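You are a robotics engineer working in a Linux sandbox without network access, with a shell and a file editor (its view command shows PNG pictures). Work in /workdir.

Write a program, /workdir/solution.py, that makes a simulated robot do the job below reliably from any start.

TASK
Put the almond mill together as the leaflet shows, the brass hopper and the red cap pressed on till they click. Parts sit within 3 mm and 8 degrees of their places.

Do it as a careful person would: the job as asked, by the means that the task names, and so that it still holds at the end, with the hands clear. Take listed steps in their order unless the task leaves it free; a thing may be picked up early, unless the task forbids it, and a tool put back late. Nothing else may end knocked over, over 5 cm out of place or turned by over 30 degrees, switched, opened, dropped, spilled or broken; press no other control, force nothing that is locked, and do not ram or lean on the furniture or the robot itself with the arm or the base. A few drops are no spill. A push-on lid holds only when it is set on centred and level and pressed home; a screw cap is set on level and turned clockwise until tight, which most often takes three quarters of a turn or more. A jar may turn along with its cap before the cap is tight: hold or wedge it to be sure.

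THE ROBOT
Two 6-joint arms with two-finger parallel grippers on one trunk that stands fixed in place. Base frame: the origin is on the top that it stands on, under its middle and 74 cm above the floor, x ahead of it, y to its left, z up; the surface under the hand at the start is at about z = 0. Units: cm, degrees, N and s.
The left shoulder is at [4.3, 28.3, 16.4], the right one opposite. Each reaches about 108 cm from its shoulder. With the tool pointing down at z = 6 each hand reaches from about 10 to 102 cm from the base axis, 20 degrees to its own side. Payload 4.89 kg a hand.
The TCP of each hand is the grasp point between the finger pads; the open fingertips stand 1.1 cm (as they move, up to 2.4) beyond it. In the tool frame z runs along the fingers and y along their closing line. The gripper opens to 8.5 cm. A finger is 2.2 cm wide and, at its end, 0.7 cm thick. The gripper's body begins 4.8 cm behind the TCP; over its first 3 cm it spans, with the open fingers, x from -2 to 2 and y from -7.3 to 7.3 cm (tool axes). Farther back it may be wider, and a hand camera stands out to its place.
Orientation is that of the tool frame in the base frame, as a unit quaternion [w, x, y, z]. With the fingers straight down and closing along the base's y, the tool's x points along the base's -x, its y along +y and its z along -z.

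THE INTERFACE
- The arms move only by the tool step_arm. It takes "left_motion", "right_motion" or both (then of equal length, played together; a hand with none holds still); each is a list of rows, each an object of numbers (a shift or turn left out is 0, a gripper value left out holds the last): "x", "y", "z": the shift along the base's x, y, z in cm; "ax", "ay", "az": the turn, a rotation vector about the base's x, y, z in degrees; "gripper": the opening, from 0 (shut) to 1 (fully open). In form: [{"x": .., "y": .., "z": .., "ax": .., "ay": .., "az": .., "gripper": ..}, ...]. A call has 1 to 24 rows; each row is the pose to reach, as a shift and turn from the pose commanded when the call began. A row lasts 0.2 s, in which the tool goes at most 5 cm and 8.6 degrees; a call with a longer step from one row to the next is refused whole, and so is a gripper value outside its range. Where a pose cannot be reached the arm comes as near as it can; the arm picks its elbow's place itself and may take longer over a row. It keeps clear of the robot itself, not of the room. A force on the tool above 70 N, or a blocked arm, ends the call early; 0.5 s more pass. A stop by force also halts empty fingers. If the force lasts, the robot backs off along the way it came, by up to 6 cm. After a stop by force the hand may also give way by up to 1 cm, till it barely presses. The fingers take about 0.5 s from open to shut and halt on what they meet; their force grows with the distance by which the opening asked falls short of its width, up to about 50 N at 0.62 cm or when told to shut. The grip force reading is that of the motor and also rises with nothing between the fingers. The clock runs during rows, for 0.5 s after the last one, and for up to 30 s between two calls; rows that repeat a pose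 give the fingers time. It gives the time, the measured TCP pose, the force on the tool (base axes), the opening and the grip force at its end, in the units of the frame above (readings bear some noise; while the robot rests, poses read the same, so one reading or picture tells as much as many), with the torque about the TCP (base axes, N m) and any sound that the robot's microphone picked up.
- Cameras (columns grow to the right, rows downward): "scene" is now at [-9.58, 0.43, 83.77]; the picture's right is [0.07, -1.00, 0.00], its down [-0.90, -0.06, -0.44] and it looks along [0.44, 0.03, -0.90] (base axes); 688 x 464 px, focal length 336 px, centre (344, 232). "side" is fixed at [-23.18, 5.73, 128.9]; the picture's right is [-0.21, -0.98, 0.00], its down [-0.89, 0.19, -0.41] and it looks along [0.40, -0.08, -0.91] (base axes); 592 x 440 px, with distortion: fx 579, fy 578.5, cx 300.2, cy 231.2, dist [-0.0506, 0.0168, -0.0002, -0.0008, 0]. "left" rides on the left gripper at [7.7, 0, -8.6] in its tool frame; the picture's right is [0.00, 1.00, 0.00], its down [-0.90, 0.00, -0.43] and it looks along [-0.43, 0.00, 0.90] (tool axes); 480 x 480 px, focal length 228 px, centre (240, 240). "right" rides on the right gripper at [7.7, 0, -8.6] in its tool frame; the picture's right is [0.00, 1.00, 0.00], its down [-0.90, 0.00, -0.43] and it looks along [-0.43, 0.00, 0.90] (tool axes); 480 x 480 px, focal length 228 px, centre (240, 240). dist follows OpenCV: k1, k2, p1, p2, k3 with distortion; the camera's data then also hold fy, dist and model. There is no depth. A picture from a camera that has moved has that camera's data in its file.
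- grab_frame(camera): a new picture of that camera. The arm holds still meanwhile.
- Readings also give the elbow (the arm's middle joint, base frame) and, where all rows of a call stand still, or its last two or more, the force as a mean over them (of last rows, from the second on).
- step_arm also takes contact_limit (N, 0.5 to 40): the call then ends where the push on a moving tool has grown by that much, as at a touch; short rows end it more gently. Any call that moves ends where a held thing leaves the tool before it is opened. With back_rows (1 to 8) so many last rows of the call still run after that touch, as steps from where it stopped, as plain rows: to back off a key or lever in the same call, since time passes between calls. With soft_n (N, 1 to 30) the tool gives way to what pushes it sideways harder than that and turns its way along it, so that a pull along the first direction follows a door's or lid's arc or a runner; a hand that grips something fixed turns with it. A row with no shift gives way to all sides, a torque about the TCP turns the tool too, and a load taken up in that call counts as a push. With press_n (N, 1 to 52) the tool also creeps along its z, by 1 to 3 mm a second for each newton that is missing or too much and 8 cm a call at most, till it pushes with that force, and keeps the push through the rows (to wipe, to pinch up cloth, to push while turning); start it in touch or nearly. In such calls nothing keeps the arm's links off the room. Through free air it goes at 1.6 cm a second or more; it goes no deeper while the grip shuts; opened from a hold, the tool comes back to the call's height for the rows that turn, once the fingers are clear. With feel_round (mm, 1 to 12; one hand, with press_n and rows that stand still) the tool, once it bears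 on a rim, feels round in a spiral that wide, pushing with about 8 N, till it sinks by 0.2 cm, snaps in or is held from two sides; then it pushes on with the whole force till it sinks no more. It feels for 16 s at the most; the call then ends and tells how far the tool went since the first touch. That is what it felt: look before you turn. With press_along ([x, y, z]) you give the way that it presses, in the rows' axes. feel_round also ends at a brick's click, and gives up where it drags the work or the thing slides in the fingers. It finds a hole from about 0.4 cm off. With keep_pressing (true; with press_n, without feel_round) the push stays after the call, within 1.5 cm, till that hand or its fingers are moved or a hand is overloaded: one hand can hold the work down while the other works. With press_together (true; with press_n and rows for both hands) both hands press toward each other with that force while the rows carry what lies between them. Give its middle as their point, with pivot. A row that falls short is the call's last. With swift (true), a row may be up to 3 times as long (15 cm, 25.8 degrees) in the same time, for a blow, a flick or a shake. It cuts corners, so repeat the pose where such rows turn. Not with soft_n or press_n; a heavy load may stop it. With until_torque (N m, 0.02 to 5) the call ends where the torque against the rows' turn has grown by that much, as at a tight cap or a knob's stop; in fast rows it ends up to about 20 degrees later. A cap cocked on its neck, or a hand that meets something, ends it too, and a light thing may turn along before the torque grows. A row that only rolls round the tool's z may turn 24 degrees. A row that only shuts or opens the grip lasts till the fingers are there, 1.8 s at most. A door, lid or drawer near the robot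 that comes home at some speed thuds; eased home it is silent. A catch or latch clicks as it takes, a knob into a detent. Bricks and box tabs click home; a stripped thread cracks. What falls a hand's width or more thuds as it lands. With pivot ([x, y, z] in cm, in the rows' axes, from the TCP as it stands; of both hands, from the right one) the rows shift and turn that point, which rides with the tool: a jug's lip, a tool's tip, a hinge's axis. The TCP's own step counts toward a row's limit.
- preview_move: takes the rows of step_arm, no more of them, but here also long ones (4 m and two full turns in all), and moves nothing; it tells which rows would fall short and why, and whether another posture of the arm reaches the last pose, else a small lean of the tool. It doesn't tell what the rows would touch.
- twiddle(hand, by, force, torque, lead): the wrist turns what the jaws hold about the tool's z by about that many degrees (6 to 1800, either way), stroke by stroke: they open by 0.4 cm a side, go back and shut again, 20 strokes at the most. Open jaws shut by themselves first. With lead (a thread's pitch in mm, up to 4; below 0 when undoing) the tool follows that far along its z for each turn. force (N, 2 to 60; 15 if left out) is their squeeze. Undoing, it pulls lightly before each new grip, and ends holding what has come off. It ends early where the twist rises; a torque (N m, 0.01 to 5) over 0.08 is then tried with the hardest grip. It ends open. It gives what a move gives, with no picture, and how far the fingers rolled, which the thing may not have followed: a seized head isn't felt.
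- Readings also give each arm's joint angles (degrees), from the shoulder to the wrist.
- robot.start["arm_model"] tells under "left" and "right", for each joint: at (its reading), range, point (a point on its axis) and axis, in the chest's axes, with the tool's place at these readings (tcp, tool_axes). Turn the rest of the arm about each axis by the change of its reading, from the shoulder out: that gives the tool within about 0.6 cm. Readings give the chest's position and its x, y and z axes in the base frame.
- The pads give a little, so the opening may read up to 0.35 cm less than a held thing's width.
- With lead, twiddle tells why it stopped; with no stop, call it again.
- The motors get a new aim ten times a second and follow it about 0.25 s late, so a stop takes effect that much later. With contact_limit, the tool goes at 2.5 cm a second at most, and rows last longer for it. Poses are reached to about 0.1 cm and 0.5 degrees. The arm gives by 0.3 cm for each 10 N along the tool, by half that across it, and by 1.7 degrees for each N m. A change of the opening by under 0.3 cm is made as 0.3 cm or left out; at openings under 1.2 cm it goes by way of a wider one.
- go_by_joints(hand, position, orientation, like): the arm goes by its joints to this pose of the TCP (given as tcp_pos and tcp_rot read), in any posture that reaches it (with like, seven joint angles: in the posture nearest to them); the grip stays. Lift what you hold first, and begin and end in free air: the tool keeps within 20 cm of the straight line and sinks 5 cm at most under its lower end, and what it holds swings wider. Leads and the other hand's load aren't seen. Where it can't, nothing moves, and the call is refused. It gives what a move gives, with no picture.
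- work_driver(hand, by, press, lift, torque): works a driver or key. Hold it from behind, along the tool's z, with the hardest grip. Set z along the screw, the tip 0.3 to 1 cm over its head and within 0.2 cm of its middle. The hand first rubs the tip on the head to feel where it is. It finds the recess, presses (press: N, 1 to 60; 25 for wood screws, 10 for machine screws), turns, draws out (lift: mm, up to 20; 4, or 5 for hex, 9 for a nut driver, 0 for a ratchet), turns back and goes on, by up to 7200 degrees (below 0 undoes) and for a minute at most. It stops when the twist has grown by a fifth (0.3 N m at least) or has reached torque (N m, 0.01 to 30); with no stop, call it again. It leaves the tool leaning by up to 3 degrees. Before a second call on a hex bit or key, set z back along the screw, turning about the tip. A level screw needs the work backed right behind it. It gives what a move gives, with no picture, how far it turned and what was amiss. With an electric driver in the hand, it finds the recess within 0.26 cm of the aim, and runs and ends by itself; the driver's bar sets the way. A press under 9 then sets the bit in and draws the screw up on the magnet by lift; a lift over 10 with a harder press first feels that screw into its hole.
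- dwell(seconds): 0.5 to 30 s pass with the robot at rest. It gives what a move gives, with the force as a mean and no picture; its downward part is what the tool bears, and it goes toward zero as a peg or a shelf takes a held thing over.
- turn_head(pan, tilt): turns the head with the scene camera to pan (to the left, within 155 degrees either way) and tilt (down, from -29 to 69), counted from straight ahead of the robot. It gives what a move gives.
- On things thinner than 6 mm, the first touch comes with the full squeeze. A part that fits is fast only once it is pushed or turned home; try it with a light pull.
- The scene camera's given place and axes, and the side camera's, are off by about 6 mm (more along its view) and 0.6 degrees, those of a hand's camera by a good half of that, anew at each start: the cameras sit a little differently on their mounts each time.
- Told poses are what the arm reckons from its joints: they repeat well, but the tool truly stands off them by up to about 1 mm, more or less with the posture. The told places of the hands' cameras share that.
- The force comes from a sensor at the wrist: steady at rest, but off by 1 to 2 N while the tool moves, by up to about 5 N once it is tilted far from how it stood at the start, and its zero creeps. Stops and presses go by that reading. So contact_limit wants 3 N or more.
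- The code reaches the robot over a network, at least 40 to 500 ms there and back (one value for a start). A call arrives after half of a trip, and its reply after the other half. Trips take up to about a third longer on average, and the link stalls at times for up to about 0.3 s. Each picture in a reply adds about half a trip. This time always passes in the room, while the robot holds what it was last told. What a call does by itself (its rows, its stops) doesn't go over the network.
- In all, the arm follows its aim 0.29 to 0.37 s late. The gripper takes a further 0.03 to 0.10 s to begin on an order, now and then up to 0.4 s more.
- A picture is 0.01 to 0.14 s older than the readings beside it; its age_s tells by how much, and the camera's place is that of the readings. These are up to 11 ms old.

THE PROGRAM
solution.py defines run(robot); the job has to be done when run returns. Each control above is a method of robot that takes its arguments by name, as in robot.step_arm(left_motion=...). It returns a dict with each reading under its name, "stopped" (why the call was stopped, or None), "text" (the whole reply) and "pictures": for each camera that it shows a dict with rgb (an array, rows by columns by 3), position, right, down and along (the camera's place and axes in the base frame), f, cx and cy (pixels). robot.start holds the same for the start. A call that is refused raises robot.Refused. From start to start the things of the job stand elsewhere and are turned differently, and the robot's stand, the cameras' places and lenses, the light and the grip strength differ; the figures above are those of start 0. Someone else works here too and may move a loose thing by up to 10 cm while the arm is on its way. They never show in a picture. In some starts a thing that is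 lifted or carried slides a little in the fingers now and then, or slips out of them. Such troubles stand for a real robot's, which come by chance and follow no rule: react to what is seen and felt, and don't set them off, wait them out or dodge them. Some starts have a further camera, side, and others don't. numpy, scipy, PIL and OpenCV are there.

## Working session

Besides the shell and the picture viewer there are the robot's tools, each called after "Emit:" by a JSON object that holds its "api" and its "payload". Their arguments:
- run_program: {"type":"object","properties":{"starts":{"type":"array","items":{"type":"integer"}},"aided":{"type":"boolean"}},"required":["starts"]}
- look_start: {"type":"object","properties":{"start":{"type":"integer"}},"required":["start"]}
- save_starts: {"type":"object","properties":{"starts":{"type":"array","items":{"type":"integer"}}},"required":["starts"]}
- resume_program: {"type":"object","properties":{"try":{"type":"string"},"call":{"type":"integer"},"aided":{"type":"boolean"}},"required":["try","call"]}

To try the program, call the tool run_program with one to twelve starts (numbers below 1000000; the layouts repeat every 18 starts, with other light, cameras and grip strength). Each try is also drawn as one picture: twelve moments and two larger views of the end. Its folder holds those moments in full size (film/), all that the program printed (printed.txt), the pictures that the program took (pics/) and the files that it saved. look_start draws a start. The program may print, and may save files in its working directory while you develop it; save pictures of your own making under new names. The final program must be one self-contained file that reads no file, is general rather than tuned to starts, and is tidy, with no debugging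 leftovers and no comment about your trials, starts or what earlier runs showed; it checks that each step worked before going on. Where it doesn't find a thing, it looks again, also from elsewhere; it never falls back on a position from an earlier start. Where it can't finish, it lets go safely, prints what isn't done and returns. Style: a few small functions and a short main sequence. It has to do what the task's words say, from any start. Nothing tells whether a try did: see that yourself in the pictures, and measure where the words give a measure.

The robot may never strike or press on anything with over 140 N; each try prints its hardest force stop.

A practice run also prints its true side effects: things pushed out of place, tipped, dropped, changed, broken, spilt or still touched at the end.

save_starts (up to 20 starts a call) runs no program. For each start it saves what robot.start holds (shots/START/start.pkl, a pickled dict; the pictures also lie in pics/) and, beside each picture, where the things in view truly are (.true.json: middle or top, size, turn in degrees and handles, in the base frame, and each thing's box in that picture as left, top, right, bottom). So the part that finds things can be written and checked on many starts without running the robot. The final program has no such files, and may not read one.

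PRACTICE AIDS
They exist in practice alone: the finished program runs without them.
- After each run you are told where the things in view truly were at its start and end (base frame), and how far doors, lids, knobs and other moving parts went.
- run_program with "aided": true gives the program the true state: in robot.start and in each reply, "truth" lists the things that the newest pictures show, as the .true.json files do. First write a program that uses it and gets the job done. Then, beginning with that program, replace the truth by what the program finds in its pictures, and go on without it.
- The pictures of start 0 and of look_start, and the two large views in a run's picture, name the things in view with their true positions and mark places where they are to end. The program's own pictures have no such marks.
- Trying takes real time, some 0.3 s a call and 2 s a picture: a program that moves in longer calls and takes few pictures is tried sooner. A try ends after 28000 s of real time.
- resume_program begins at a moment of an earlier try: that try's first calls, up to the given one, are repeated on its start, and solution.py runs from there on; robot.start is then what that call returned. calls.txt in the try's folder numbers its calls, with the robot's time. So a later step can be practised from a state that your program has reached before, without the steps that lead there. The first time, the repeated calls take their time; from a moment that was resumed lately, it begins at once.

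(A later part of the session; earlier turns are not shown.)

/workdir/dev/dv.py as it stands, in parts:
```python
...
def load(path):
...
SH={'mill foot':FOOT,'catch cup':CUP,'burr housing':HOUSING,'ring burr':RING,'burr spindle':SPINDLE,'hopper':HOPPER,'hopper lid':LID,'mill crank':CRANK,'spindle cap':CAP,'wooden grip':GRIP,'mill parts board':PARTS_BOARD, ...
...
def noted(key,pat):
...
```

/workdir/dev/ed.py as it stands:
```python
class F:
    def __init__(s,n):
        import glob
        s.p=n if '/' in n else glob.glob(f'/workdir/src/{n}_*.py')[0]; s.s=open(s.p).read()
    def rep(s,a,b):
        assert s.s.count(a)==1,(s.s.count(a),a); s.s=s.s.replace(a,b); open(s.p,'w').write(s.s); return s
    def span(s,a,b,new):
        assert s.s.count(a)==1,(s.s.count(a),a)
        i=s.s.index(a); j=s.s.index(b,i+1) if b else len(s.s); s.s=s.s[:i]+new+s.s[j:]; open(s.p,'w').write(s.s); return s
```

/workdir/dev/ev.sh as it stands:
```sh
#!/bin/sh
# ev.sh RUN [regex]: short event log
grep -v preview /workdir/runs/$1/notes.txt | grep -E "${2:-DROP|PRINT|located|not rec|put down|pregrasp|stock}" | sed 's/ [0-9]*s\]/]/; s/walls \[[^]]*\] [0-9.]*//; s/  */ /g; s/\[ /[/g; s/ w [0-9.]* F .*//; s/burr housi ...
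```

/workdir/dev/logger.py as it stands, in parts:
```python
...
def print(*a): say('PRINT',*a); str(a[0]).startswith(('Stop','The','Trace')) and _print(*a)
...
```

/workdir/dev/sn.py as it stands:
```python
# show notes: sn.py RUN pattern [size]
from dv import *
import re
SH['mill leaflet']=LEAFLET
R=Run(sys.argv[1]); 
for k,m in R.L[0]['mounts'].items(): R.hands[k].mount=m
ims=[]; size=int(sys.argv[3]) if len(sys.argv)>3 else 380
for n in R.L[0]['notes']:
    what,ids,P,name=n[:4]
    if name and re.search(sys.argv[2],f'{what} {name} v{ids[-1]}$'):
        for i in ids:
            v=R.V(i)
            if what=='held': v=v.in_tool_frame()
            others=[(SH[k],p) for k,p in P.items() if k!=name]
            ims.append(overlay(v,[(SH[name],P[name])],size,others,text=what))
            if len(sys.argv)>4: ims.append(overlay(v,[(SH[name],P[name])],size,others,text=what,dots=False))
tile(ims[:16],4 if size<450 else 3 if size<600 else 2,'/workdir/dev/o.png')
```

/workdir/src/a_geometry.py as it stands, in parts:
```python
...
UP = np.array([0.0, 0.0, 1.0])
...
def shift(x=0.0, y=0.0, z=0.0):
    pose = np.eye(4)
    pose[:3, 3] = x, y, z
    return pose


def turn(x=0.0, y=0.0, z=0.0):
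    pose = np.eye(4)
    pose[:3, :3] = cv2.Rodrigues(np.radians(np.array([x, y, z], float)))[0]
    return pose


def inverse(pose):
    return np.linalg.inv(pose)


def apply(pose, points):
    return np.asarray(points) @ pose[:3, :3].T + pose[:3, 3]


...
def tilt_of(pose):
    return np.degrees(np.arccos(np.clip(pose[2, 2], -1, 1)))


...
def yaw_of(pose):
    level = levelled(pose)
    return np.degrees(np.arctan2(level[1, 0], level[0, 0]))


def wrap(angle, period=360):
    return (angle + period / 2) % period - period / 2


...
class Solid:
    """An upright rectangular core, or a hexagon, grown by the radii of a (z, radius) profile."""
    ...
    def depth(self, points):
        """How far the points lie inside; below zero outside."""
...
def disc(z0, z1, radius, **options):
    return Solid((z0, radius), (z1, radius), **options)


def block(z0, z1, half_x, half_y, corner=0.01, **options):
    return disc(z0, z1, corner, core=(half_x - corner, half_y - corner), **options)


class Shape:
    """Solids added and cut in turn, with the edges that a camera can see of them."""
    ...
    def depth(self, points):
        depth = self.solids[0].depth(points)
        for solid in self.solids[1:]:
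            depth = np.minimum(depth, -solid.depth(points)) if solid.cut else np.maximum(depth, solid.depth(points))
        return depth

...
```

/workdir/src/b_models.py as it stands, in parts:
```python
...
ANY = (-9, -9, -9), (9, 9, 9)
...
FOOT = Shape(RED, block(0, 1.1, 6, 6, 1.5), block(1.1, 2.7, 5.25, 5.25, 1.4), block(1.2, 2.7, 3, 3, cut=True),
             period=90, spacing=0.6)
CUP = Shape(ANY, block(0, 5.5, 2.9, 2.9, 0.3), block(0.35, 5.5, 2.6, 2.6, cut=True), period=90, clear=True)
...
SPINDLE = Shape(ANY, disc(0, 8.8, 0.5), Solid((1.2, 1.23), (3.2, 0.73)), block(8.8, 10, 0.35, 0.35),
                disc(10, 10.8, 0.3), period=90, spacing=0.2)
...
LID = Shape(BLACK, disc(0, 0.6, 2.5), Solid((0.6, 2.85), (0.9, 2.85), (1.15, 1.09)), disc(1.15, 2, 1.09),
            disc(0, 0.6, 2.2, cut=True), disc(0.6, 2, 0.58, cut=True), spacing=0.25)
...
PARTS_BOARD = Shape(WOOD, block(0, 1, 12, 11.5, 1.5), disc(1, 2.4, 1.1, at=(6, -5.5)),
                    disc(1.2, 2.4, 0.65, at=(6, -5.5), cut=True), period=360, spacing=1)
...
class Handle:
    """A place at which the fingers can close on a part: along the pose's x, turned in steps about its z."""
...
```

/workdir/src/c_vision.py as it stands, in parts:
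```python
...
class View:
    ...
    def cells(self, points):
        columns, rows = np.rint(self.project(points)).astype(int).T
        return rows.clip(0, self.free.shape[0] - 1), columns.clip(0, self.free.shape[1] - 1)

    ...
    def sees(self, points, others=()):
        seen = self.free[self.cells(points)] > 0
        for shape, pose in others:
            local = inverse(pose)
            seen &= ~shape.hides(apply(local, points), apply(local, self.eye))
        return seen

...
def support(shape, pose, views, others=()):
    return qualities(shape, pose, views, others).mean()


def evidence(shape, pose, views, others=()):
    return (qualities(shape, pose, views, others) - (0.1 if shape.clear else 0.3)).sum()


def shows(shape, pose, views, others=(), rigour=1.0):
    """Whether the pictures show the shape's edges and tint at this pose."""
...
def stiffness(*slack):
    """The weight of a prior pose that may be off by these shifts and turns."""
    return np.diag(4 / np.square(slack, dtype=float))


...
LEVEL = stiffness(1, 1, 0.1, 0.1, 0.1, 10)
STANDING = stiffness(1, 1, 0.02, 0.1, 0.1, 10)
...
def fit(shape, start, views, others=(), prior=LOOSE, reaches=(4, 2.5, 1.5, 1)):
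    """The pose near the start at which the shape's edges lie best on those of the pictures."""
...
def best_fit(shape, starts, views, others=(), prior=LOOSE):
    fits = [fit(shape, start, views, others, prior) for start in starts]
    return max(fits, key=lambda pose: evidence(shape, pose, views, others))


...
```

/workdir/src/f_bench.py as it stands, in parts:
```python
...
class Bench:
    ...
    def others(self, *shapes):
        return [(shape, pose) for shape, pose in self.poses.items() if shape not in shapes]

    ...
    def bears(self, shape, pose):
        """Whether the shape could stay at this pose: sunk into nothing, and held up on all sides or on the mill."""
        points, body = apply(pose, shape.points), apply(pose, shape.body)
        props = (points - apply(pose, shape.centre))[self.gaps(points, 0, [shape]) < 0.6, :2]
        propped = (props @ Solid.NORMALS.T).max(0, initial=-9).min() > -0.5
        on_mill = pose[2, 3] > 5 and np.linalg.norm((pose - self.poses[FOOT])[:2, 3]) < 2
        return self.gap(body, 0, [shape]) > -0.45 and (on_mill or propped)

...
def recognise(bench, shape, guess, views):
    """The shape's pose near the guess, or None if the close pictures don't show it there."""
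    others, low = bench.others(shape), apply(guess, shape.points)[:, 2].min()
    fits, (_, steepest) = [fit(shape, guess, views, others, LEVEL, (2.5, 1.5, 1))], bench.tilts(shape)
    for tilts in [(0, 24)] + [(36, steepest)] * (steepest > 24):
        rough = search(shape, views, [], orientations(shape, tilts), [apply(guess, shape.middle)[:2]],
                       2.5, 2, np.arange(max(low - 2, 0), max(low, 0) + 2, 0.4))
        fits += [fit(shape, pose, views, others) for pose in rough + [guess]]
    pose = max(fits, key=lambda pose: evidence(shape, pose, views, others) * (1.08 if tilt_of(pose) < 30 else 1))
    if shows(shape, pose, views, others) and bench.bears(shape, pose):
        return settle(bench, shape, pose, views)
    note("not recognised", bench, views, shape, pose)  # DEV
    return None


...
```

View /workdir/dev/o.png

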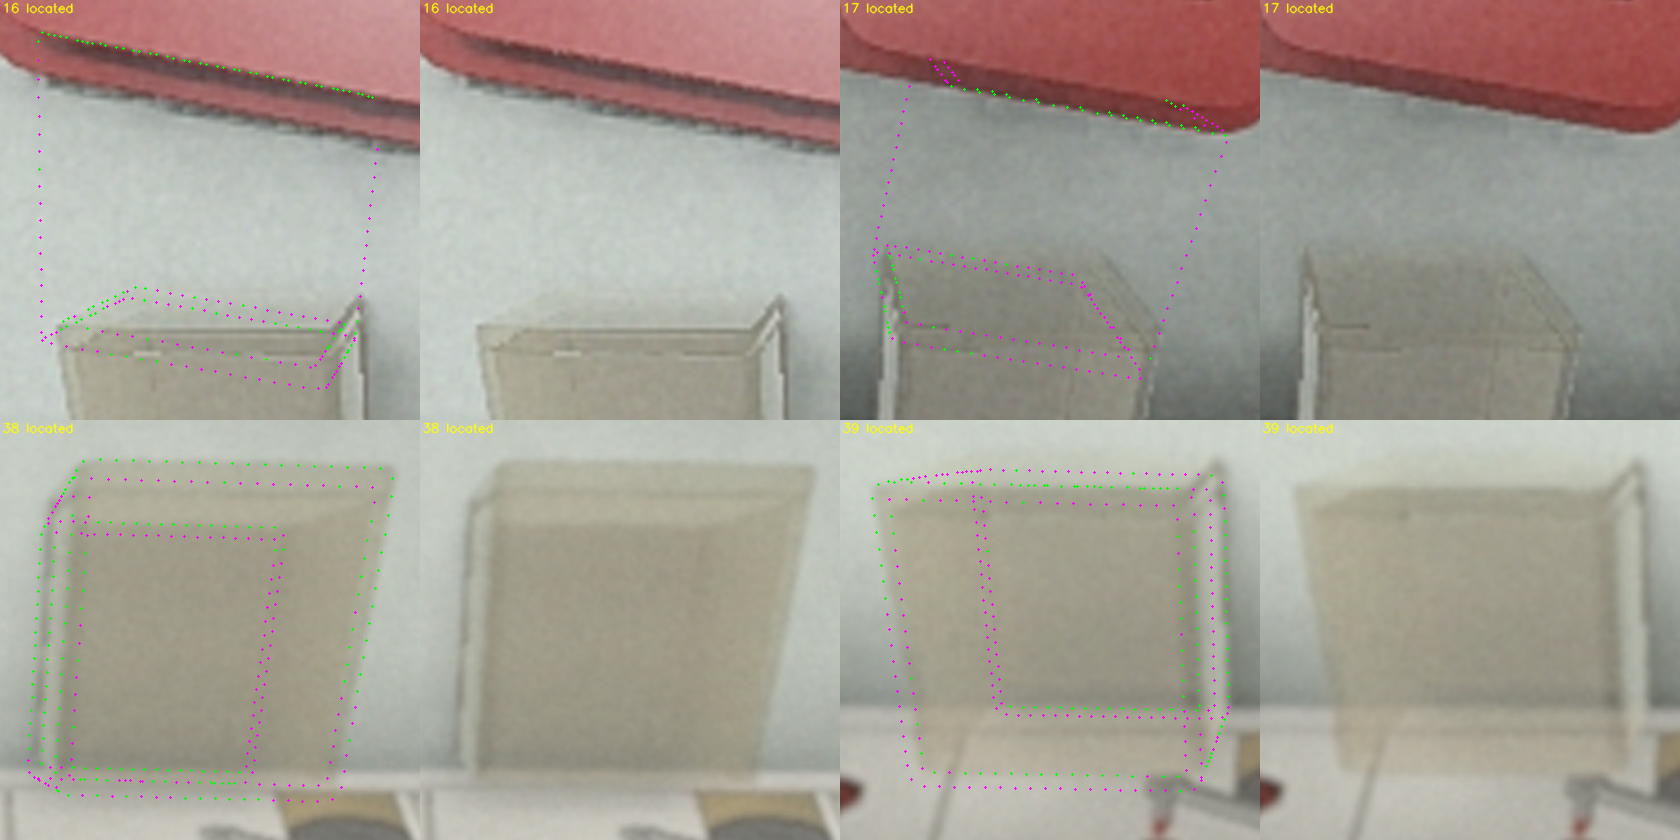

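```bash
cd /workdir; cat > dev/cup1.py <<'EOF'
from dv import *
from f_bench import *
flips=[shift(*CUP.middle)@turn(*t)@shift(*-CUP.middle) for t in [(0,0),(90,0),(-90,0),(0,90),(0,-90),(180,0)]]
for key in ['017_start7','017_start13','017_start11','017_start2','016_start8','016_start14','016_start0']:
    for b,sh,V in noted(key,'located catch cup'):
        p=b.poses[CUP]; o=b.others(CUP); t=b.truth['catch cup']
        F=[fit(CUP,p@f,V,o) for f in flips]
        print(key,V[-1].i,t['tilt'],' '.join(f'{tilt_of(f):3.0f}:{support(CUP,f,V,o):.2f}/{evidence(CUP,f,V,o):3.0f}' for f in F))
EOF
./py cup1.py; ./py sn.py 017_start3 'located burr spindle v(63)' 420 raw
```

```text
017_start7 14 0   1:0.44/210  88:0.41/158  92:0.41/165  87:0.39/142  94:0.37/140 179:0.41/185
017_start7 17 90  89:0.34/100   2:0.20/ 52 178:0.21/ 58  96:0.14/ 14  85:0.14/ 18  92:0.28/ 77
017_start7 20 90  90:0.34/110  96:0.19/ 40  90:0.15/ 21 177:0.19/ 47   3:0.20/ 51  92:0.31/ 86
017_start7 39 90   5:0.38/171  90:0.37/143  92:0.35/132  85:0.43/173  97:0.41/154 174:0.37/166
017_start7 42 90   5:0.39/174  93:0.33/123  87:0.35/136  85:0.44/182  96:0.38/143 175:0.38/169
017_start7 45 90   5:0.37/168  90:0.31/113  88:0.33/123  84:0.45/178  96:0.40/158 175:0.36/160
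017_start7 52 90   0:0.47/212  93:0.36/140  90:0.36/140  83:0.44/137 102:0.36/ 90 176:0.44/179
017_start13 14 0   1:0.49/241  95:0.40/159  87:0.46/196  90:0.47/205  93:0.45/185 179:0.47/230
017_start13 27 0   1:0.71/348  87:0.47/201  87:0.47/190  92:0.50/206  90:0.52/219 180:0.65/332
017_start11 14 15   2:0.36/146  91:0.37/128  89:0.33/ 92  88:0.31/101  93:0.32/111 179:0.35/142
017_start11 32 15  15:0.67/344  81:0.53/223  98:0.58/250 102:0.52/227  78:0.52/220 165:0.59/296
017_start11 35 0   0:0.63/336  89:0.53/224  89:0.50/207  91:0.46/205  88:0.49/227 179:0.55/288
017_start11 38 0   0:0.63/331  88:0.52/211  88:0.50/206  91:0.47/212  88:0.49/219 180:0.56/288
017_start11 67 0   1:0.58/299  87:0.48/205  90:0.44/192  87:0.49/202  93:0.49/204 180:0.52/263
017_start11 77 0   1:0.69/341  90:0.51/214  88:0.52/230  91:0.53/235  92:0.51/214 180:0.61/304
017_start2 14 17  16:0.40/191  96:0.34/133  89:0.35/149 105:0.33/141  74:0.38/165 164:0.38/175
017_start2 23 0   2:0.46/214  91:0.41/161  92:0.39/137  92:0.37/136  91:0.43/177 178:0.44/202
017_start2 28 0   1:0.64/316  92:0.47/195  88:0.48/186  96:0.45/152  89:0.51/229 179:0.57/282
016_start8 14 14  13:0.45/220  81:0.40/163  99:0.38/154  95:0.38/153  84:0.42/166 167:0.41/193
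016_start8 24 0   0:0.67/334  86:0.49/184  87:0.48/184  86:0.50/197  91:0.52/216 180:0.62/309
016_start14 26 17  16:0.62/317  88:0.52/225  92:0.54/227  75:0.53/230 105:0.53/232 163:0.58/286
016_start14 31 0   1:0.70/358  87:0.52/217  93:0.50/211  91:0.50/214  93:0.56/232 179:0.65/323
016_start0 14 0   1:0.54/268  91:0.47/197  93:0.47/204  87:0.46/174  93:0.42/169 179:0.48/230
016_start0 22 0   1:0.69/349  92:0.47/202  89:0.52/228  87:0.51/214  93:0.50/211 180:0.62/312
```

View /workdir/dev/o.png

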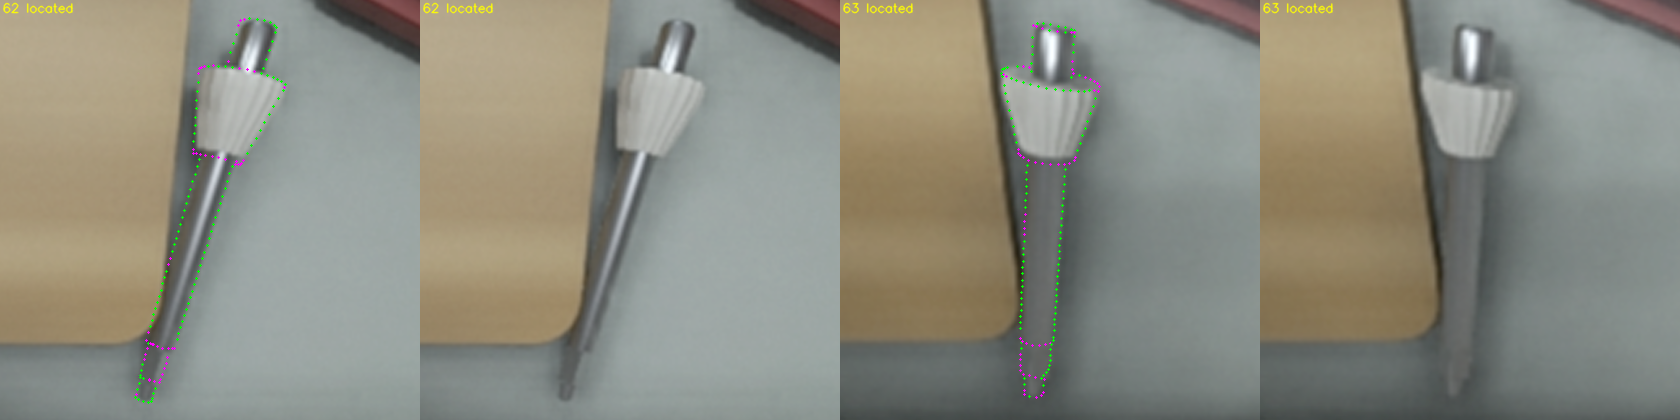

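```bash
cd /workdir; cat > dev/cup2.py <<'EOF'
from dv import *
from f_bench import *
for f in sorted(glob.glob('/workdir/runs/01[467]_start*')):
    key=f.split('/')[-1]
    for b,sh,V in noted(key,'located catch cup'):
        p=b.poses[CUP]; t=b.truth['catch cup']; m=apply(p,CUP.middle)
        if np.linalg.norm(m-t['centre'])>1 or np.linalg.norm(m[:2]-b.poses[FOOT][:2,3])<1: continue
        T=np.vstack([v.tints[v.cells(apply(p,CUP.body))] for v in V])
        g=np.array(list(itertools.product(range(-10,11),range(-10,11),[0.])))+[*m[:2],0]; g=g[np.linalg.norm(g[:,:2]-m[:2],axis=1)>7]
        on=PARTS_BOARD.depth(apply(inverse(b.poses[PARTS_BOARD]),g+[0,0,.5]))>0
        med=lambda P:np.median(np.vstack([v.tints[v.cells(P[v.sees(P)])] for v in V]),0)
        print(key[2:].ljust(10),'cup',np.median(T,0),'wood',med(g[on]+UP) if on.sum()>9 else '','table',med(g[~on])); break
EOF
./py cup2.py 2>/dev/null; for s in 16 2 11 13; do echo == $s; dev/ev.sh 017_start$s 'DROP|PRINT|put down|not rec' | grep -v "practice drop" | sed 's/ at \[.*err/ err/; s/not recognised/NR/; s/put down at \[[^]]*\]/PD/; s/PRINT//' | cut -c1-75 | paste -sd' ' | fold -w 4000; done
```

```text
4_start1   cup [0.17 0.25 1.35] wood [0.17 0.3  1.55] table [-0.04 -0.    1.42]
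4_start11  cup [0.05 0.06 1.34] wood [0.22 0.34 1.34] table [-0.01  0.02  1.09]
4_start13  cup [0.11 0.19 1.41] wood [0.15 0.31 1.39] table [-0.06 -0.02  1.47]
4_start15  cup [0.16 0.21 1.3 ] wood [0.19 0.3  1.4 ] table [-0.02  0.01  1.35]
4_start2   cup [0.02 0.09 1.19] wood [0.16 0.27 1.45] table [-0.06  0.01  1.36]
4_start3   cup [0.12 0.2  1.32] wood [0.16 0.27 1.53] table [-0.06  0.    1.36]
4_start4   cup [0.12 0.17 1.28] wood [0.15 0.24 1.58] table [-0.04 -0.    1.38]
4_start6   cup [0.02 0.09 1.25] wood [0.15 0.25 1.54] table [-0.05 -0.    1.41]
6_start0   cup [0.15 0.22 1.32] wood [0.19 0.33 1.29] table [-0.02  0.    1.58]
6_start10  cup [0.17 0.22 1.28] wood [0.17 0.27 1.59] table [-0.03  0.01  1.44]
6_start12  cup [0.08 0.11 1.46] wood [0.22 0.34 1.56] table [-0.01  0.01  1.59]
6_start14  cup [0.02 0.07 1.37] wood [0.19 0.35 0.96] table [-0.04  0.01  1.55]
6_start16  cup [0.09 0.15 1.25] wood [0.16 0.28 1.57] table [-0.04  0.01  1.37]
6_start17  cup [0.17 0.28 1.34] wood [0.15 0.3  1.54] table [-0.05  0.01  1.38]
6_start8   cup [0.04 0.08 1.17] wood [0.15 0.29 1.46] table [-0.05 -0.01  1.38]
6_start9   cup [0.17 0.26 1.28] wood [0.18 0.31 1.45] table [-0.04  0.01  1.3 ]
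7_start11  cup [0.05 0.06 1.35] wood [0.22 0.34 1.35] table [-0.01  0.03  1.04]
7_start13  cup [0.11 0.19 1.4 ] wood [0.15 0.31 1.39] table [-0.06 -0.01  1.48]
7_start16  cup [0.1  0.14 1.28] wood [0.16 0.27 1.57] table [-0.04  0.01  1.39]
7_start2   cup [0.02 0.09 1.19] wood [0.16 0.26 1.45] table [-0.06  0.01  1.36]
7_start3   cup [0.13 0.19 1.33] wood [0.16 0.27 1.54] table [-0.05  0.01  1.4 ]
7_start7   cup [0.15 0.17 1.33] wood [0.2  0.33 1.22] table [-0.01 -0.    1.63]
== 16
[42] DROP cup [42.35 28.32 18.62] [47] NR cup v17 sup 0.31 err [2.79 -4.84 -0.23] tilt 89/0 dyaw -3 [191] DROP hopper [43.39 4.81 22.22] [196] NR hopper v59 sup 0.32 err [-4.92 7.17 7.71] tilt 94/90 [217] PD tool tilt 0 part 90 [226]  hopper: it is no longer there [242] PD tool tilt 55 part 15 [257] PD tool tilt 40 part 90 [274] PD tool tilt 50 part 0 [392] DROP cap [31.26 -20.07 15.75] [437] NR grip v117 sup 0.23 err [-4.09 -2.83 2.41] tilt 30/0 [457] DROP grip [38.83 -13.92 15.03] [462] NR grip v126 sup 0.18 err [5.08 4.13 0.18] tilt 69/0 [494]  The mill is put together.
== 2
[41] DROP cup [40.61 2.54 9.07] [47] NR cup v17 sup 0.33 err [1.2 -8.36 2.72] tilt 83/0 dyaw 27 [171] DROP hopper [40.39 0.14 21.53] [176] NR hopper v54 sup 0.38 err [-1.44 0.26 0.03] tilt 88/90 [200] PD tool tilt 55 part 35 [250] DROP lid [32.19 -18.75 8.99] [255] NR lid v73 sup 0.28 err [2.17 -14.94 1.73] tilt 74/0 [311] DROP crank [33.38 -23.66 13.95] [364] DROP cap [41.39 -19.19 13. ] [369] NR cap v105 sup 0.73 err [1.59 3.34 -1.53] tilt 104/0 [422] DROP grip [25.92 -9.99 21.3 ] [427] NR grip v123 sup 0.37 err [-0.14 8.5 -2.05] tilt 80/180 [452] PD tool tilt 40 part 90 [469] PD tool tilt 40 part 0 [500]  The mill is put together.
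== 11
[38] NR cup v16 sup 0.28 err [10.67 -91.26 0.5 ] tilt 17/15 dyaw 13 [54] NR cup v22 sup 0.24 err [42.43 -62.05 -0.94] tilt 7/15 dyaw 30 [58] NR cup v24 sup 0.29 err [14.97 -84.28 1.08] tilt 112/15 dyaw -6 [62] NR cup v26 sup 0.30 err [8.52 -93.91 1.31] tilt 19/15 dyaw 3 [84] PD tool tilt 30 part 0 [98] DROP cup [35.95 36.06 13.34] [213]  cup: it does not go in [219] PD tool tilt 0 part 1 [351]  hopper: it is no longer there [355] NR hopper v103 sup 0.25 err [-0.17 -1.75 2.74] tilt 17/0 [375]  hopper: it slipped out of the fingers [379] NR hopper v112 sup 0.30 err [0.11 3.17 1.73] tilt 73/0 [491]  cap: it is no longer there [512] DROP cap [21.99 -12.02 7.05] [536] PD tool tilt 40 part 90 [561] PD tool tilt 40 part 0 [625]  The mill is put together.
== 13
[100] DROP housing [38.45 7.73 12.84] [105] NR housing v32 sup 0.30 err [-1.94 -5.71 4.62] tilt 105/41 dyaw 44 [152] DROP ring [43.15 15.76 11.1 ] [192] DROP spindle [32.74 4.85 20.11] [198] NR spindle v59 sup 0.35 err [-9.84 -0.47 9.63] tilt 157/107 dyaw 41 [221]  spindle: it slipped out of the fingers [234] PD tool tilt 25 part 95 [249] PD tool tilt 25 part 95 [265] PD tool tilt 55 part 5 [305] DROP hopper [38.66 5.55 23.37] [310] NR hopper v87 sup 0.29 err [-0.83 1.38 3.96] tilt 108/0 [401] DROP crank [30.72 -12.65 14.52] [422]  crank: it slipped out of the fingers [427] NR crank v118 sup 0.37 err [-5.5 -0.74 -1.81] tilt 109/0 dyaw -37 [454] PD tool tilt 5 part 5 [573]  crank: it does not go in [576]  crank: it slipped out of the fingers [694]  crank: it does not go in [699] PD tool tilt 5 part 8 [719]  crank: it slipped out of the fingers [723] NR crank v196 sup 0.54 err [-2.47 3.58 -2.8 ] tilt 112/6 dyaw 28 [785] PD tool tilt 45 part 5 [801]  cap: it is no longer there [822] PD tool tilt 40 part 90 [845] PD tool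 tilt 40 part 0 [866] DROP cap [29.96 -9.94 11.99] [929] DROP grip [24.24 -14.01 7.85] [961]  The mill is put together.
```

```bash
cd /workdir; dev/ev.sh 017_start11 'cup|gripped|foot' | sed -n '/DROP cup/,/not go in/p' | head -9; echo; dev/ev.sh 017_start13 'crank|gripped|spindle burr|put down|EVENT' | sed -n '/DROP crank/,/\[801/p' | grep -v stock | awk '/held/{n++; if(n>2) next} !/held/{n=0} {print}' | cut -c1-125 | head -48
```

```text
[98] DROP cup [35.95 36.06 13.34]
[99] PRINT cup: practice drop
[103] located cup v38 sup 0.63 at [35.8 36.2 3.8] err [0.02 0.1 -0.03] tilt 0/0 dyaw -0
[106] pre cup v39 sup 0.62 lean 0 yaw -0 tcp [0. 0. 4.05] open 8.2 handle 0
[108] gripped
[114] held cup v40 sup 0.56 sc 0.48/0.34 change [-0.14 0.03 -0.01 0.23 -0.69 0.56] err [0.05 0.06 -0.05] tilt 1/0 dyaw -1
[116] held cup v41 sup 0.58 sc 0.44/0.51 change [0.01 0.01 0.45 -0.06 0. -0. ] err [0. 0.06 -0.01] tilt 0/1 dyaw -0
[116] tracked 0.65 mill foot v41 sup 0.67 at [32.4 4.4 1.4] err [-0.07 0.01 -0.01] tilt 0/0 dyaw -0
[121] held cup v42 sup 0.60 sc 0.59/0.47 change [0. -0.02 0. 0.35 0.05 -0.11] err [0.09 -0.01 0.06] tilt 0/1 dyaw -0

[401] DROP crank [30.72 -12.65 14.52]
[402] PRINT crank: practice drop
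[406] located crank v113 sup 0.71 at [29.4 -14.2 2.5] err [0.07 -0.07 -0. ] tilt 6/6 dyaw 0
[412] spindle spindle v115 sup 0.40 at [32.8 4.9 11.5] err [0.1 -0.04 0.07] tilt 0/0 dyaw 5
[417] pre crank v116 sup 0.66 lean 0 yaw 53 tcp [0. 0. 2.68] open 4.4 handle 0
[419] gripped
[422] EVENT stopped in row 8 (right hand): the held thing left the tool; the comma {'at': [32.97, -5.99, 14.09]}
[422] PRINT crank: it slipped out of the fingers
[427] not recognised crank v118 sup 0.37 at [28.7 -5.8 0.3] err [-5.5 -0.74 -1.81] tilt 109/0 dyaw -37
[439] located crank v124 sup 0.59 at [34.2 -5.1 2.1] err [0.03 -0.02 0.04] tilt 3/0 dyaw 0
[443] spindle spindle v126 sup 0.38 at [32.8 4.8 11.5] err [0.1 -0.07 0.07] tilt 0/0 dyaw -12
[448] pre crank v127 sup 0.61 lean 0 yaw 11 tcp [7.2 0. 4.55] open 3.2 handle 1
[450] gripped
[454] put down at [35.2 -13.47 5.2 ] tool tilt 5 part 5
[460] located crank v129 sup 0.68 at [38.7 -11.8 2.5] err [-0.03 -0.07 0.03] tilt 6/6 dyaw 0
[464] spindle spindle v131 sup 0.37 at [32.8 4.9 11.5] err [0.09 -0.01 0.08] tilt 0/0 dyaw 17
[468] pre crank v132 sup 0.68 lean 0 yaw 14 tcp [-0. -0. 2.68] open 4.4 handle 0
[470] gripped
[474] held crank v133 sup 0.56 sc 0.55/0.44 change [-0.01 -0.03 -0.01 -0.05 0.32 1.48] err [0.06 -0.06 -0.01] tilt 0/1 dyaw -
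[476] held crank v134 sup 0.65 sc 0.64/0.51 change [0.01 0.05 -0. 0.03 -1.82 1.22] err [0.01 -0.06 0.12] tilt 2/3 dyaw -0
[573] PRINT crank: it does not go in
[576] EVENT stopped in row 9 (right hand): the held thing left the tool; the comma {'heard': 'thud', 'at': [42.02, -11.06, 11
[576] PRINT crank: it slipped out of the fingers
[580] located crank v160 sup 0.71 at [37.8 -9. 2.5] err [0.04 -0.03 0.02] tilt 6/6 dyaw 0
[584] spindle spindle v162 sup 0.37 at [32.8 4.9 11.4] err [0.02 -0.02 0.05] tilt 0/0 dyaw 10
[588] pre crank v163 sup 0.60 lean 0 yaw 15 tcp [0. 0. 2.68] open 4.4 handle 0
[590] gripped
[595] held crank v164 sup 0.54 sc 0.52/0.42 change [0.03 0. -0.01 0.1 -0.33 1.79] err [0.05 -0.06 -0.03] tilt 0/1 dyaw 0
[597] held crank v165 sup 0.58 sc 0.57/0.45 change [0.02 -0.03 -0.01 -0.07 0.03 0.42] err [0.07 -0.01 -0.05] tilt 0/1 dyaw -0
[694] PRINT crank: it does not go in
[699] put down at [42.04 -13.26 3.79] tool tilt 5 part 8
[705] located crank v191 sup 0.68 at [38.6 -12.2 2.5] err [0.04 -0.02 0.02] tilt 6/6 dyaw 0
[709] spindle spindle v193 sup 0.40 at [32.8 4.9 11.5] err [0.09 -0.03 0.05] tilt 0/0 dyaw -3
[713] pre crank v194 sup 0.61 lean 0 yaw -2 tcp [-0. -0. 2.68] open 4.4 handle 0
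[715] gripped
[719] EVENT stopped in row 4 (right hand): the held thing left the tool; the comma {'heard': 'thud', 'at': [39.23, -4.78, 20.
[719] PRINT crank: it slipped out of the fingers
[723] not recognised crank v196 sup 0.54 at [35.3 -4.6 -0.3] err [-2.47 3.58 -2.8 ] tilt 112/6 dyaw 28
[735] located crank v202 sup 0.71 at [37.8 -8.2 2.5] err [0.01 -0. 0.01] tilt 6/6 dyaw -0
[739] spindle spindle v204 sup 0.40 at [32.8 4.9 11.5] err [0.08 -0.02 0.07] tilt 0/0 dyaw -4
[743] pre crank v205 sup 0.66 lean 0 yaw -11 tcp [-0. -0. 2.68] open 4.4 handle 0
[745] gripped
[750] held crank v206 sup 0.50 sc 0.49/0.40 change [0.01 0.04 -0.01 0.18 0.15 -1.23] err [0.03 0.04 -0.05] tilt 0/1 dyaw -0
[752] held crank v207 sup 0.56 sc 0.56/0.42 change [0. -0.02 -0.02 0. -0.4 0.27] err [0.05 -0.03 -0.09] tilt 1/1 dyaw 0
[762] located crank v209 sup 0.70 at [32.9 8.6 16.4] err [0.05 -0.08 -0.02] tilt 4/5 dyaw -1
[762] seated? crank [0.04 0.07 -0. -0.27 -0.12 2.54] 127/128 [0.06 0.07 -0.01 -1.14 -1.31 2.52]
[774] spindle spindle v213 sup 0.36 at [32.8 5.1 11.5] err [0.05 0.07 0.09] tilt 0/1 dyaw -9
[781] gripped
```

```bash
cd /workdir; grep -v preview runs/017_start11/notes.txt | sed -n '/DROP catch/,/not go in/p' | grep "lowered\|held" | sed 's/^[^]]*] //; s/held catch cup//; s/change \[[^]]*\]//; s/sc [^ ]*//' | cut -c1-75 | paste - - | head -9; ./py sn.py 017_start13 '^spindle burr spindle v(131|162)' 420 raw
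```

```text
 v40 sup 0.56    err [ 0.05  0.06 -0.05] tilt 1/0 dyaw -1	 v41 sup 0.58    err [ 0.    0.06 -0.01] tilt 0/1 dyaw -0
lowered [0. 0.] short 1.10 w 5.8 F [ 1.9 -0.3 -1.1] touch	 v42 sup 0.60    err [ 0.09 -0.01  0.06] tilt 0/1 dyaw -0
lowered [-0.04  0.04] short 1.21 w 5.8 F [ 1.1 -1.3  0.1] touch	 v43 sup 0.60    err [0.08 0.05 0.02] tilt 0/1 dyaw -1
lowered [ 0.01 -0.08] short 1.15 w 5.8 F [ 1.2  0.  -0.1] touch	 v44 sup 0.59    err [0.01 0.04 0.  ] tilt 1/1 dyaw -1
lowered [0.06 0.08] short 1.20 w 5.8 F [ 1.  -0.5  0. ] touch	 v45 sup 0.61    err [ 0.07  0.   -0.03] tilt 0/2 dyaw -1
lowered [-0.11 -0.02] short 1.20 w 5.8 F [1.7 0.1 0.1] touch	 v46 sup 0.61    err [-0.01  0.06  0.04] tilt 0/1 dyaw -1
lowered [ 0.1  -0.07] short 1.05 w 5.8 F [ 1.8  0.6 -0.9] touch	 v47 sup 0.61    err [0.03 0.01 0.03] tilt 0/2 dyaw -1
lowered [-0.04  0.13] short 1.33 w 5.8 F [ 0.9 -1.  -0.4] touch	 v48 sup 0.58    err [0.04 0.07 0.03] tilt 0/1 dyaw -0
lowered [-0.07 -0.13] short 1.21 w 5.8 F [0.7 0.1 0.5] touch	 v49 sup 0.60    err [-0.    0.06 -0.01] tilt 0/1 dyaw -0
```

View /workdir/dev/o.png

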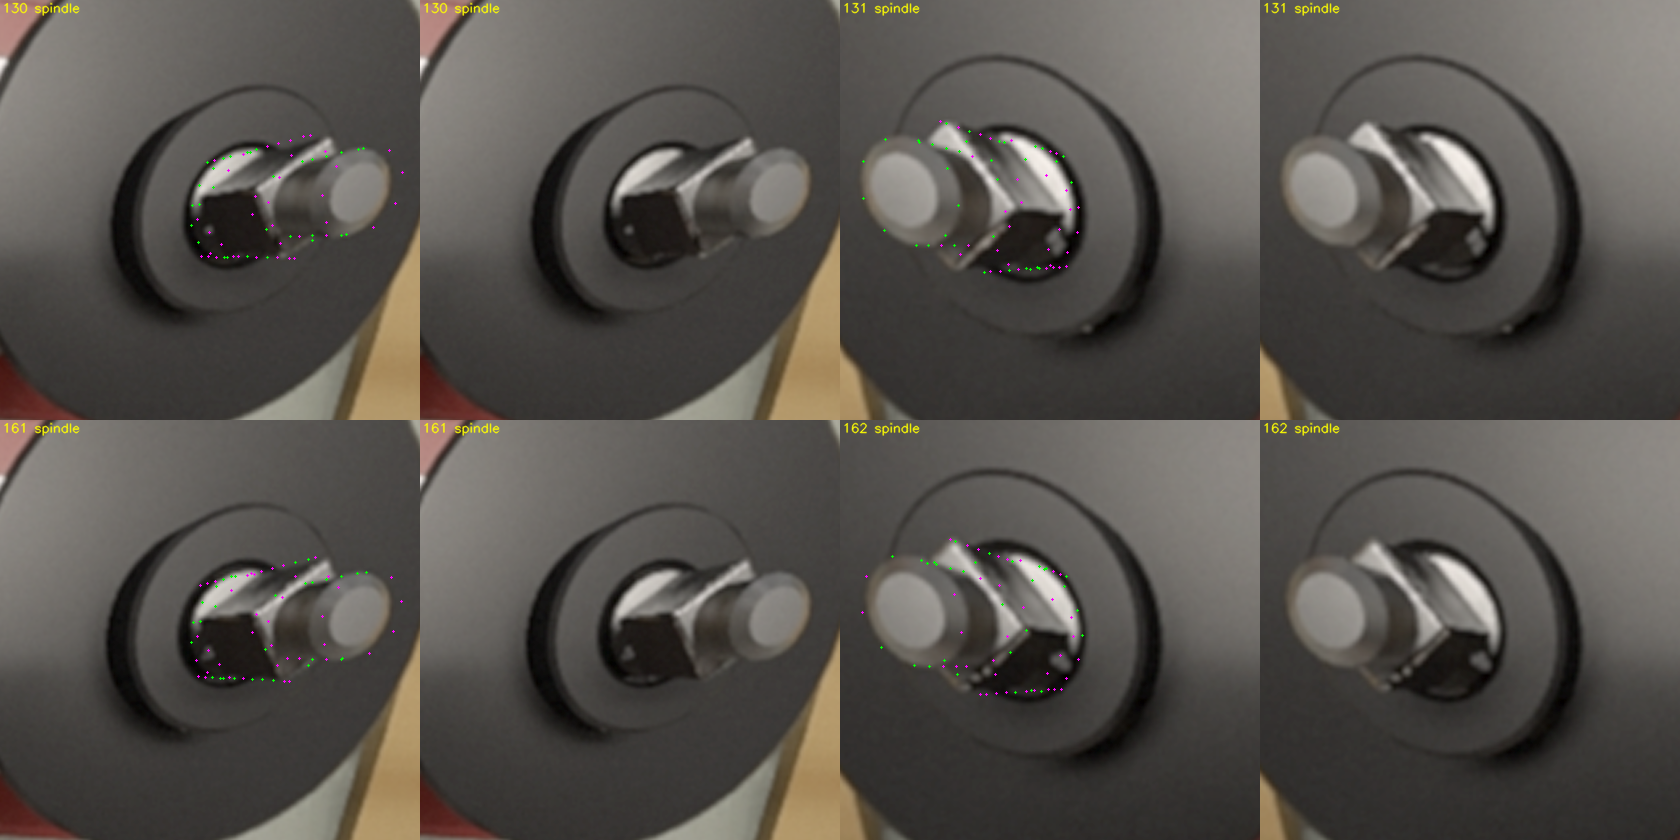

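```bash
cd /workdir; grep -v preview runs/017_start11/notes.txt | sed -n '/DROP catch/,/not go in/p' | grep "lowered" | sed 's/^[^]]*] lowered//; s/ w 5.*F//; s/touch//; s/short//; s/  */ /g' | tail -15 | paste - - - ; cat > dev/sp1.py <<'EOF'
from dv import *
from f_bench import *
C=[]
for f in sorted(glob.glob('/workdir/runs/01[467]_start*')):
    key=f.split('/')[-1]
    for b,sh,V in noted(key,'^spindle burr'):
        if b.truth['mill crank']['centre'][2]<10: C.append((key,b,V))
pickle.dump([(k,{n:b.poses[s] for n,s in SH.items() if s in b.poses},V,b.truth['burr spindle']) for k,b,V in C],open('sp1.pkl','wb'))
print(len(C),[round(wrap(yaw_of(b.poses[SPINDLE])-b.truth['burr spindle']['yaw'],90)) for k,b,V in C])
EOF
./py sp1.py; cat > dev/sp2.py <<'EOF'
from dv import *
from f_bench import *
C=pickle.load(open('sp1.pkl','rb'))
for zb,zt,h in [(8.8,10,.35),(8.8,9.9,.35),(8.8,10.1,.35),(8.8,10,.33),(8.8,10,.37),(8.9,10,.35)]:
    T=Shape(ANY,disc(zb-.1,zb,.5),block(zb,zt,h,h),Solid((zt,.3),(10.71,.3),(10.8,.21)),period=90,spacing=.05); E=[];S=[];Z=[]
    for k,P,V,t in C:
        o=[(LID,P['hopper lid'])]; p=best_fit(T,[P['burr spindle']@turn(z=y) for y in range(-45,45,15)],V,o,stiffness(1,1,.1,.1,.1,10))
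        E.append(round(wrap(yaw_of(p)-t['yaw'],90))); S.append(support(T,p,V,o)); Z.append(p[2,3])
    print(zb,zt,h,f'{np.mean(S):.3f} {min(S):.2f} z {np.mean(Z):.2f}',*E)
EOF
./py sp2.py
```

```text
 [-0.15 0.06] 1.26 [2.9 0.5 1.1] 	 [ 0.07 -0.16] 1.18 [ 0.2 -0.3 -0.6] 	 [0.05 0.17] 1.36 [ 0.6 -0.7 0.4] 
 [-0.16 -0.1 ] 1.26 [2.5 0.2 0.7] 	 [ 0.19 -0.04] 1.25 [ 0.2 0.4 -0.8] 	 [-0.12 0.17] 1.37 [ 0.4 -0.2 0. ] 
 [-0.03 -0.21] 1.23 [ 0.4 0.3 -0.2] 	 [0.17 0.14] 1.27 [ 0.1 -0.4 0.1] 	 [-0.23 0.01] 1.35 [1. 0.5 0.8] 
 [ 0.17 -0.16] 1.18 [0.3 1.1 0.3] 	 [-0.01 0.24] 1.36 [ 0.5 -0.3 -0.5] 	 [-0.16 -0.19] 1.33 [ 1.5 0.9 -0.6] 
 [0.25 0.03] 1.25 [-0.7 0.8 -0.4] 	 [-0.21 0.15] 1.31 [ 1. -0.1 0. ] 	 [ 0.06 -0.26] 1.29 [ 0.5 1. -0.1] 
37 [-3, -3, -6, 25, -3, -2, 1, -43, -1, -3, 19, 16, 31, -19, 30, -3, -2, 6, -2, -3, 0, 0, -5, -3, -1, -5, -5, 3, 5, -12, 17, 10, -3, -4, 0, 2, 0]
8.8 10 0.35 0.477 0.12 z 6.08 0 -1 -2 -35 6 -4 0 24 0 -1 -25 -11 33 -22 4 4 1 3 0 -3 0 2 -2 0 -1 -1 -2 1 -5 -5 -9 3 1 -7 0 0 1
8.8 9.9 0.35 0.452 0.12 z 6.06 1 2 -7 -23 6 -1 2 -36 1 -6 -25 33 -25 41 -15 2 1 3 -3 -4 -3 2 4 -4 2 -4 0 -4 -6 -12 -5 9 11 13 0 2 0
8.8 10.1 0.35 0.508 0.11 z 6.05 1 -1 -1 -34 3 -3 0 35 -2 -4 -24 -13 -24 29 17 1 -1 3 0 -2 1 1 -3 -3 -1 -4 0 -4 0 -3 0 -1 3 -3 0 2 0
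8.8 10 0.33 0.501 0.12 z 6.06 1 -1 -1 -29 0 0 -3 21 2 -2 -23 -12 -26 -25 1 -4 2 1 1 0 -1 -1 2 -4 -1 -2 1 3 1 2 1 1 6 1 0 0 0
8.8 10 0.37 0.447 0.11 z 6.06 -2 4 -8 -36 -4 -3 6 -40 -4 -11 -24 39 -9 -18 43 1 1 5 -2 -8 -1 7 3 4 -3 -4 -3 -9 -12 -14 -10 -15 -5 -9 1 7 5
8.9 10 0.35 0.520 0.11 z 6.04 2 0 -2 -22 5 -3 2 -30 -2 -3 -17 39 -25 -20 -42 5 1 3 -1 -4 0 2 -3 -2 2 -2 0 1 -3 -7 -6 3 3 -1 0 3 0
```

```bash
cd /workdir; cat > dev/sp2.py <<'EOF'
from dv import *
from f_bench import *
C=[c for c in pickle.load(open('sp1.pkl','rb')) if abs(c[3]['centre'][2]-11.4)<.2]
for zb,zt,h,top in [(8.9,10.1,.35,10.8),(8.9,10.1,.335,10.8),(8.9,10.05,.335,10.8),(8.9,10.0,.335,10.8),(8.95,10.1,.335,10.8),(8.9,10.05,.32,10.8)]:
    T=Shape(ANY,disc(zb-.1,zb,.49),block(zb,zt,h,h),Solid((zt,.3),(top-.09,.3),(top,.21)),period=90,spacing=.05); E=[];S=[];Z=[]
    for k,P,V,t in C:
        o=[(LID,P['hopper lid'])]; p=best_fit(T,[P['burr spindle']@turn(z=y) for y in range(-45,45,15)],V,o,stiffness(1,1,.1,.1,.1,10))
        E.append(round(wrap(yaw_of(p)-t['yaw'],90))); S.append(support(T,p,V,o)); Z.append(p[2,3])
    print(zb,zt,h,f'{np.mean(S):.3f} {min(S):.2f} z {np.mean(Z):.2f}',*E)
EOF
./py sp2.py; grep -h "lowered" -B3 runs/016*/notes.txt | grep -A1 "tracked.*spindle" | grep -o "short [-0-9.]*" | paste -sd' '
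```

```text
8.9 10.1 0.35 0.645 0.57 z 6.07 1 1 -6 3 -4 0 -1 -2 1 -1 0 0 -2 0 0 -2 -1 -1 -2 -1 -3 -2 -2 -2 -3 1 0 1 0 1
8.9 10.1 0.335 0.661 0.58 z 6.06 0 -2 0 2 -1 -1 1 -1 -1 2 1 -1 0 -1 0 -3 -2 -1 -1 0 0 -1 -1 -1 -2 1 0 -1 -2 0
8.9 10.05 0.335 0.643 0.56 z 6.06 0 -1 -3 3 -2 -1 1 -1 -4 2 0 -1 0 0 1 -2 -3 -1 -1 0 0 0 -2 -1 -3 4 2 -2 0 0
8.9 10.0 0.335 0.622 0.55 z 6.06 3 -2 -3 3 1 -2 2 -1 -5 3 3 -1 0 2 1 1 -4 -1 -2 2 0 0 0 -1 -1 2 2 1 -2 0
8.95 10.1 0.335 0.653 0.56 z 6.05 2 -1 -1 2 -1 0 0 -1 -1 2 0 -1 -1 1 1 -4 -3 0 -1 0 0 0 -2 -2 -1 -1 0 2 0 1
8.9 10.05 0.32 0.637 0.54 z 6.05 2 -3 1 1 1 -3 2 -1 0 3 -2 2 0 0 1 -4 0 0 0 1 0 0 -2 -1 -1 -1 1 0 0 1
short 0.11 short 0.15 short -0.20 short 0.16 short 0.01 short 0.06 short 0.01 short 0.40 short 0.03 short 0.07 short 0.02 short 0.37 short -0.03 short 0.54
```

```bash
cd /workdir; cat > dev/e4.py <<'EOF'
from ed import F
F('b').span('SPINDLE = Shape','HOPPER = Shape','''SQUARE_AND_STUD = block(8.9, 10.1, 0.335, 0.335), Solid((10.1, 0.3), (10.71, 0.3), (10.8, 0.21))
SPINDLE = Shape(ANY, disc(0, 8.9, 0.5), Solid((1.2, 1.23), (3.2, 0.73)), *SQUARE_AND_STUD, period=90, spacing=0.2)
SPINDLE_TOP = Shape(ANY, disc(8.8, 8.9, 0.49), *SQUARE_AND_STUD, spacing=0.05)
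''').rep('CUP = Shape(ANY','CUP = Shape(SMOKE').rep('PAPER = (','SMOKE = (-0.01, 0.03, 0.6), (0.22, 0.32, 9)\nPAPER = (') \
 .rep('SPINDLE, shift(z=8.8), 90, 2.0, 0.25','SPINDLE, shift(z=8.9), 90, 1.9, 0.3') \
 .rep('shift(z=1.2), 90, 1.5, 0.7','shift(z=1.2), 90, 1.5, 1.25') \
 .rep('Handle(shift(z=4.8), 1.0, (0.6, 0.3))]','Handle(shift(z=4.8), 1.0, (0.6, 0.3)),\n          Handle(shift(z=2.2), 2.4, (0.6, 0.3, 0.1))]').rep('(1.5, 0.3, -0.1)','(1.5, 0.3)')
F('c').rep('''    needed = 0.33 if faint else 0.4 if tints.mean() > 0.3 else 0.6
''','''    needed = (0.33 if faint else 0.4) * (1 if tints.mean() > 0.3 else 1.5)
''')
F('f').rep('best_fit(SPINDLE, starts, views, bench.others(SPINDLE), STANDING)','best_fit(SPINDLE_TOP, starts, views, bench.others(SPINDLE), LEVEL)') \
 .rep('''    if shows(shape, pose, views, others) and bench.bears(shape, pose):
        return settle''','''    if shape is CUP and steepest > 24:
        faces = [pose @ shift(*CUP.middle) @ turn(*roll) @ shift(*-CUP.middle) for roll in CUBE_ROLLS]
        pose = max((fit(CUP, face, views, others) for face in faces), key=lambda face: support(CUP, face, views, others))
    if shows(shape, pose, views, others) and bench.bears(shape, pose):
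        return settle''').rep('BENCH_SPOTS =','CUBE_ROLLS = (0, 0), (90, 0), (-90, 0), (0, 90), (0, -90), (180, 0)\nBENCH_SPOTS =')
F('g').rep(', aside=(0, 0), twist=0.0)',', aside=(0, 0))').rep(' @ turn(z=twist)','')
EOF
./py e4.py; cat dev/off1.py | head -40
```

```text
# offline set_up on logged survey pictures
from dv import *
import f_bench as fb, builtins
from multiprocessing import Pool
def job(key):
    R=Run(key); b=fb.Bench(R); R.hands={h.side:h for h in b.hands}; it=iter(range(1,99)); fb.note=lambda *a:0
    for h in b.hands: h.view=lambda:R.V(next(it)); h.move=lambda *a,**k:0
    t0=time.time(); ts=fb.take_stock; keep=[]
    def take(b,v): keep.extend([v,time.time()]); ts(b,v)
    fb.take_stock=take; fb.set_up(b); fb.take_stock=ts; V=keep[0]
    m=f'{key} {keep[1]-t0:.0f}+{time.time()-keep[1]:.0f}s leaf {support(LEAFLET,b.poses[LEAFLET],V):.2f} {b.poses[LEAFLET][:2,3]-R.T["mill leaflet"]["centre"][:2]}'
    for p in PARTS:
        bad=lambda q:np.linalg.norm(apply(q,p.shape.middle)-R.T[p.name]['centre'])>1
        m+=f' {p.name.split()[-1][:4]} '+(f'{support(p.shape,b.poses[p.shape],V,b.others(p.shape)):.2f}'+' WRONG'*bool(bad(b.poses[p.shape])) if p.shape in b.poses else f'MISSING{[not bad(q) for q in b.hints[p.shape]]}')
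    print(m)
if __name__=='__main__':
    cv2.setNumThreads(1); Pool(2).map(job,sys.argv[1:],1)
```

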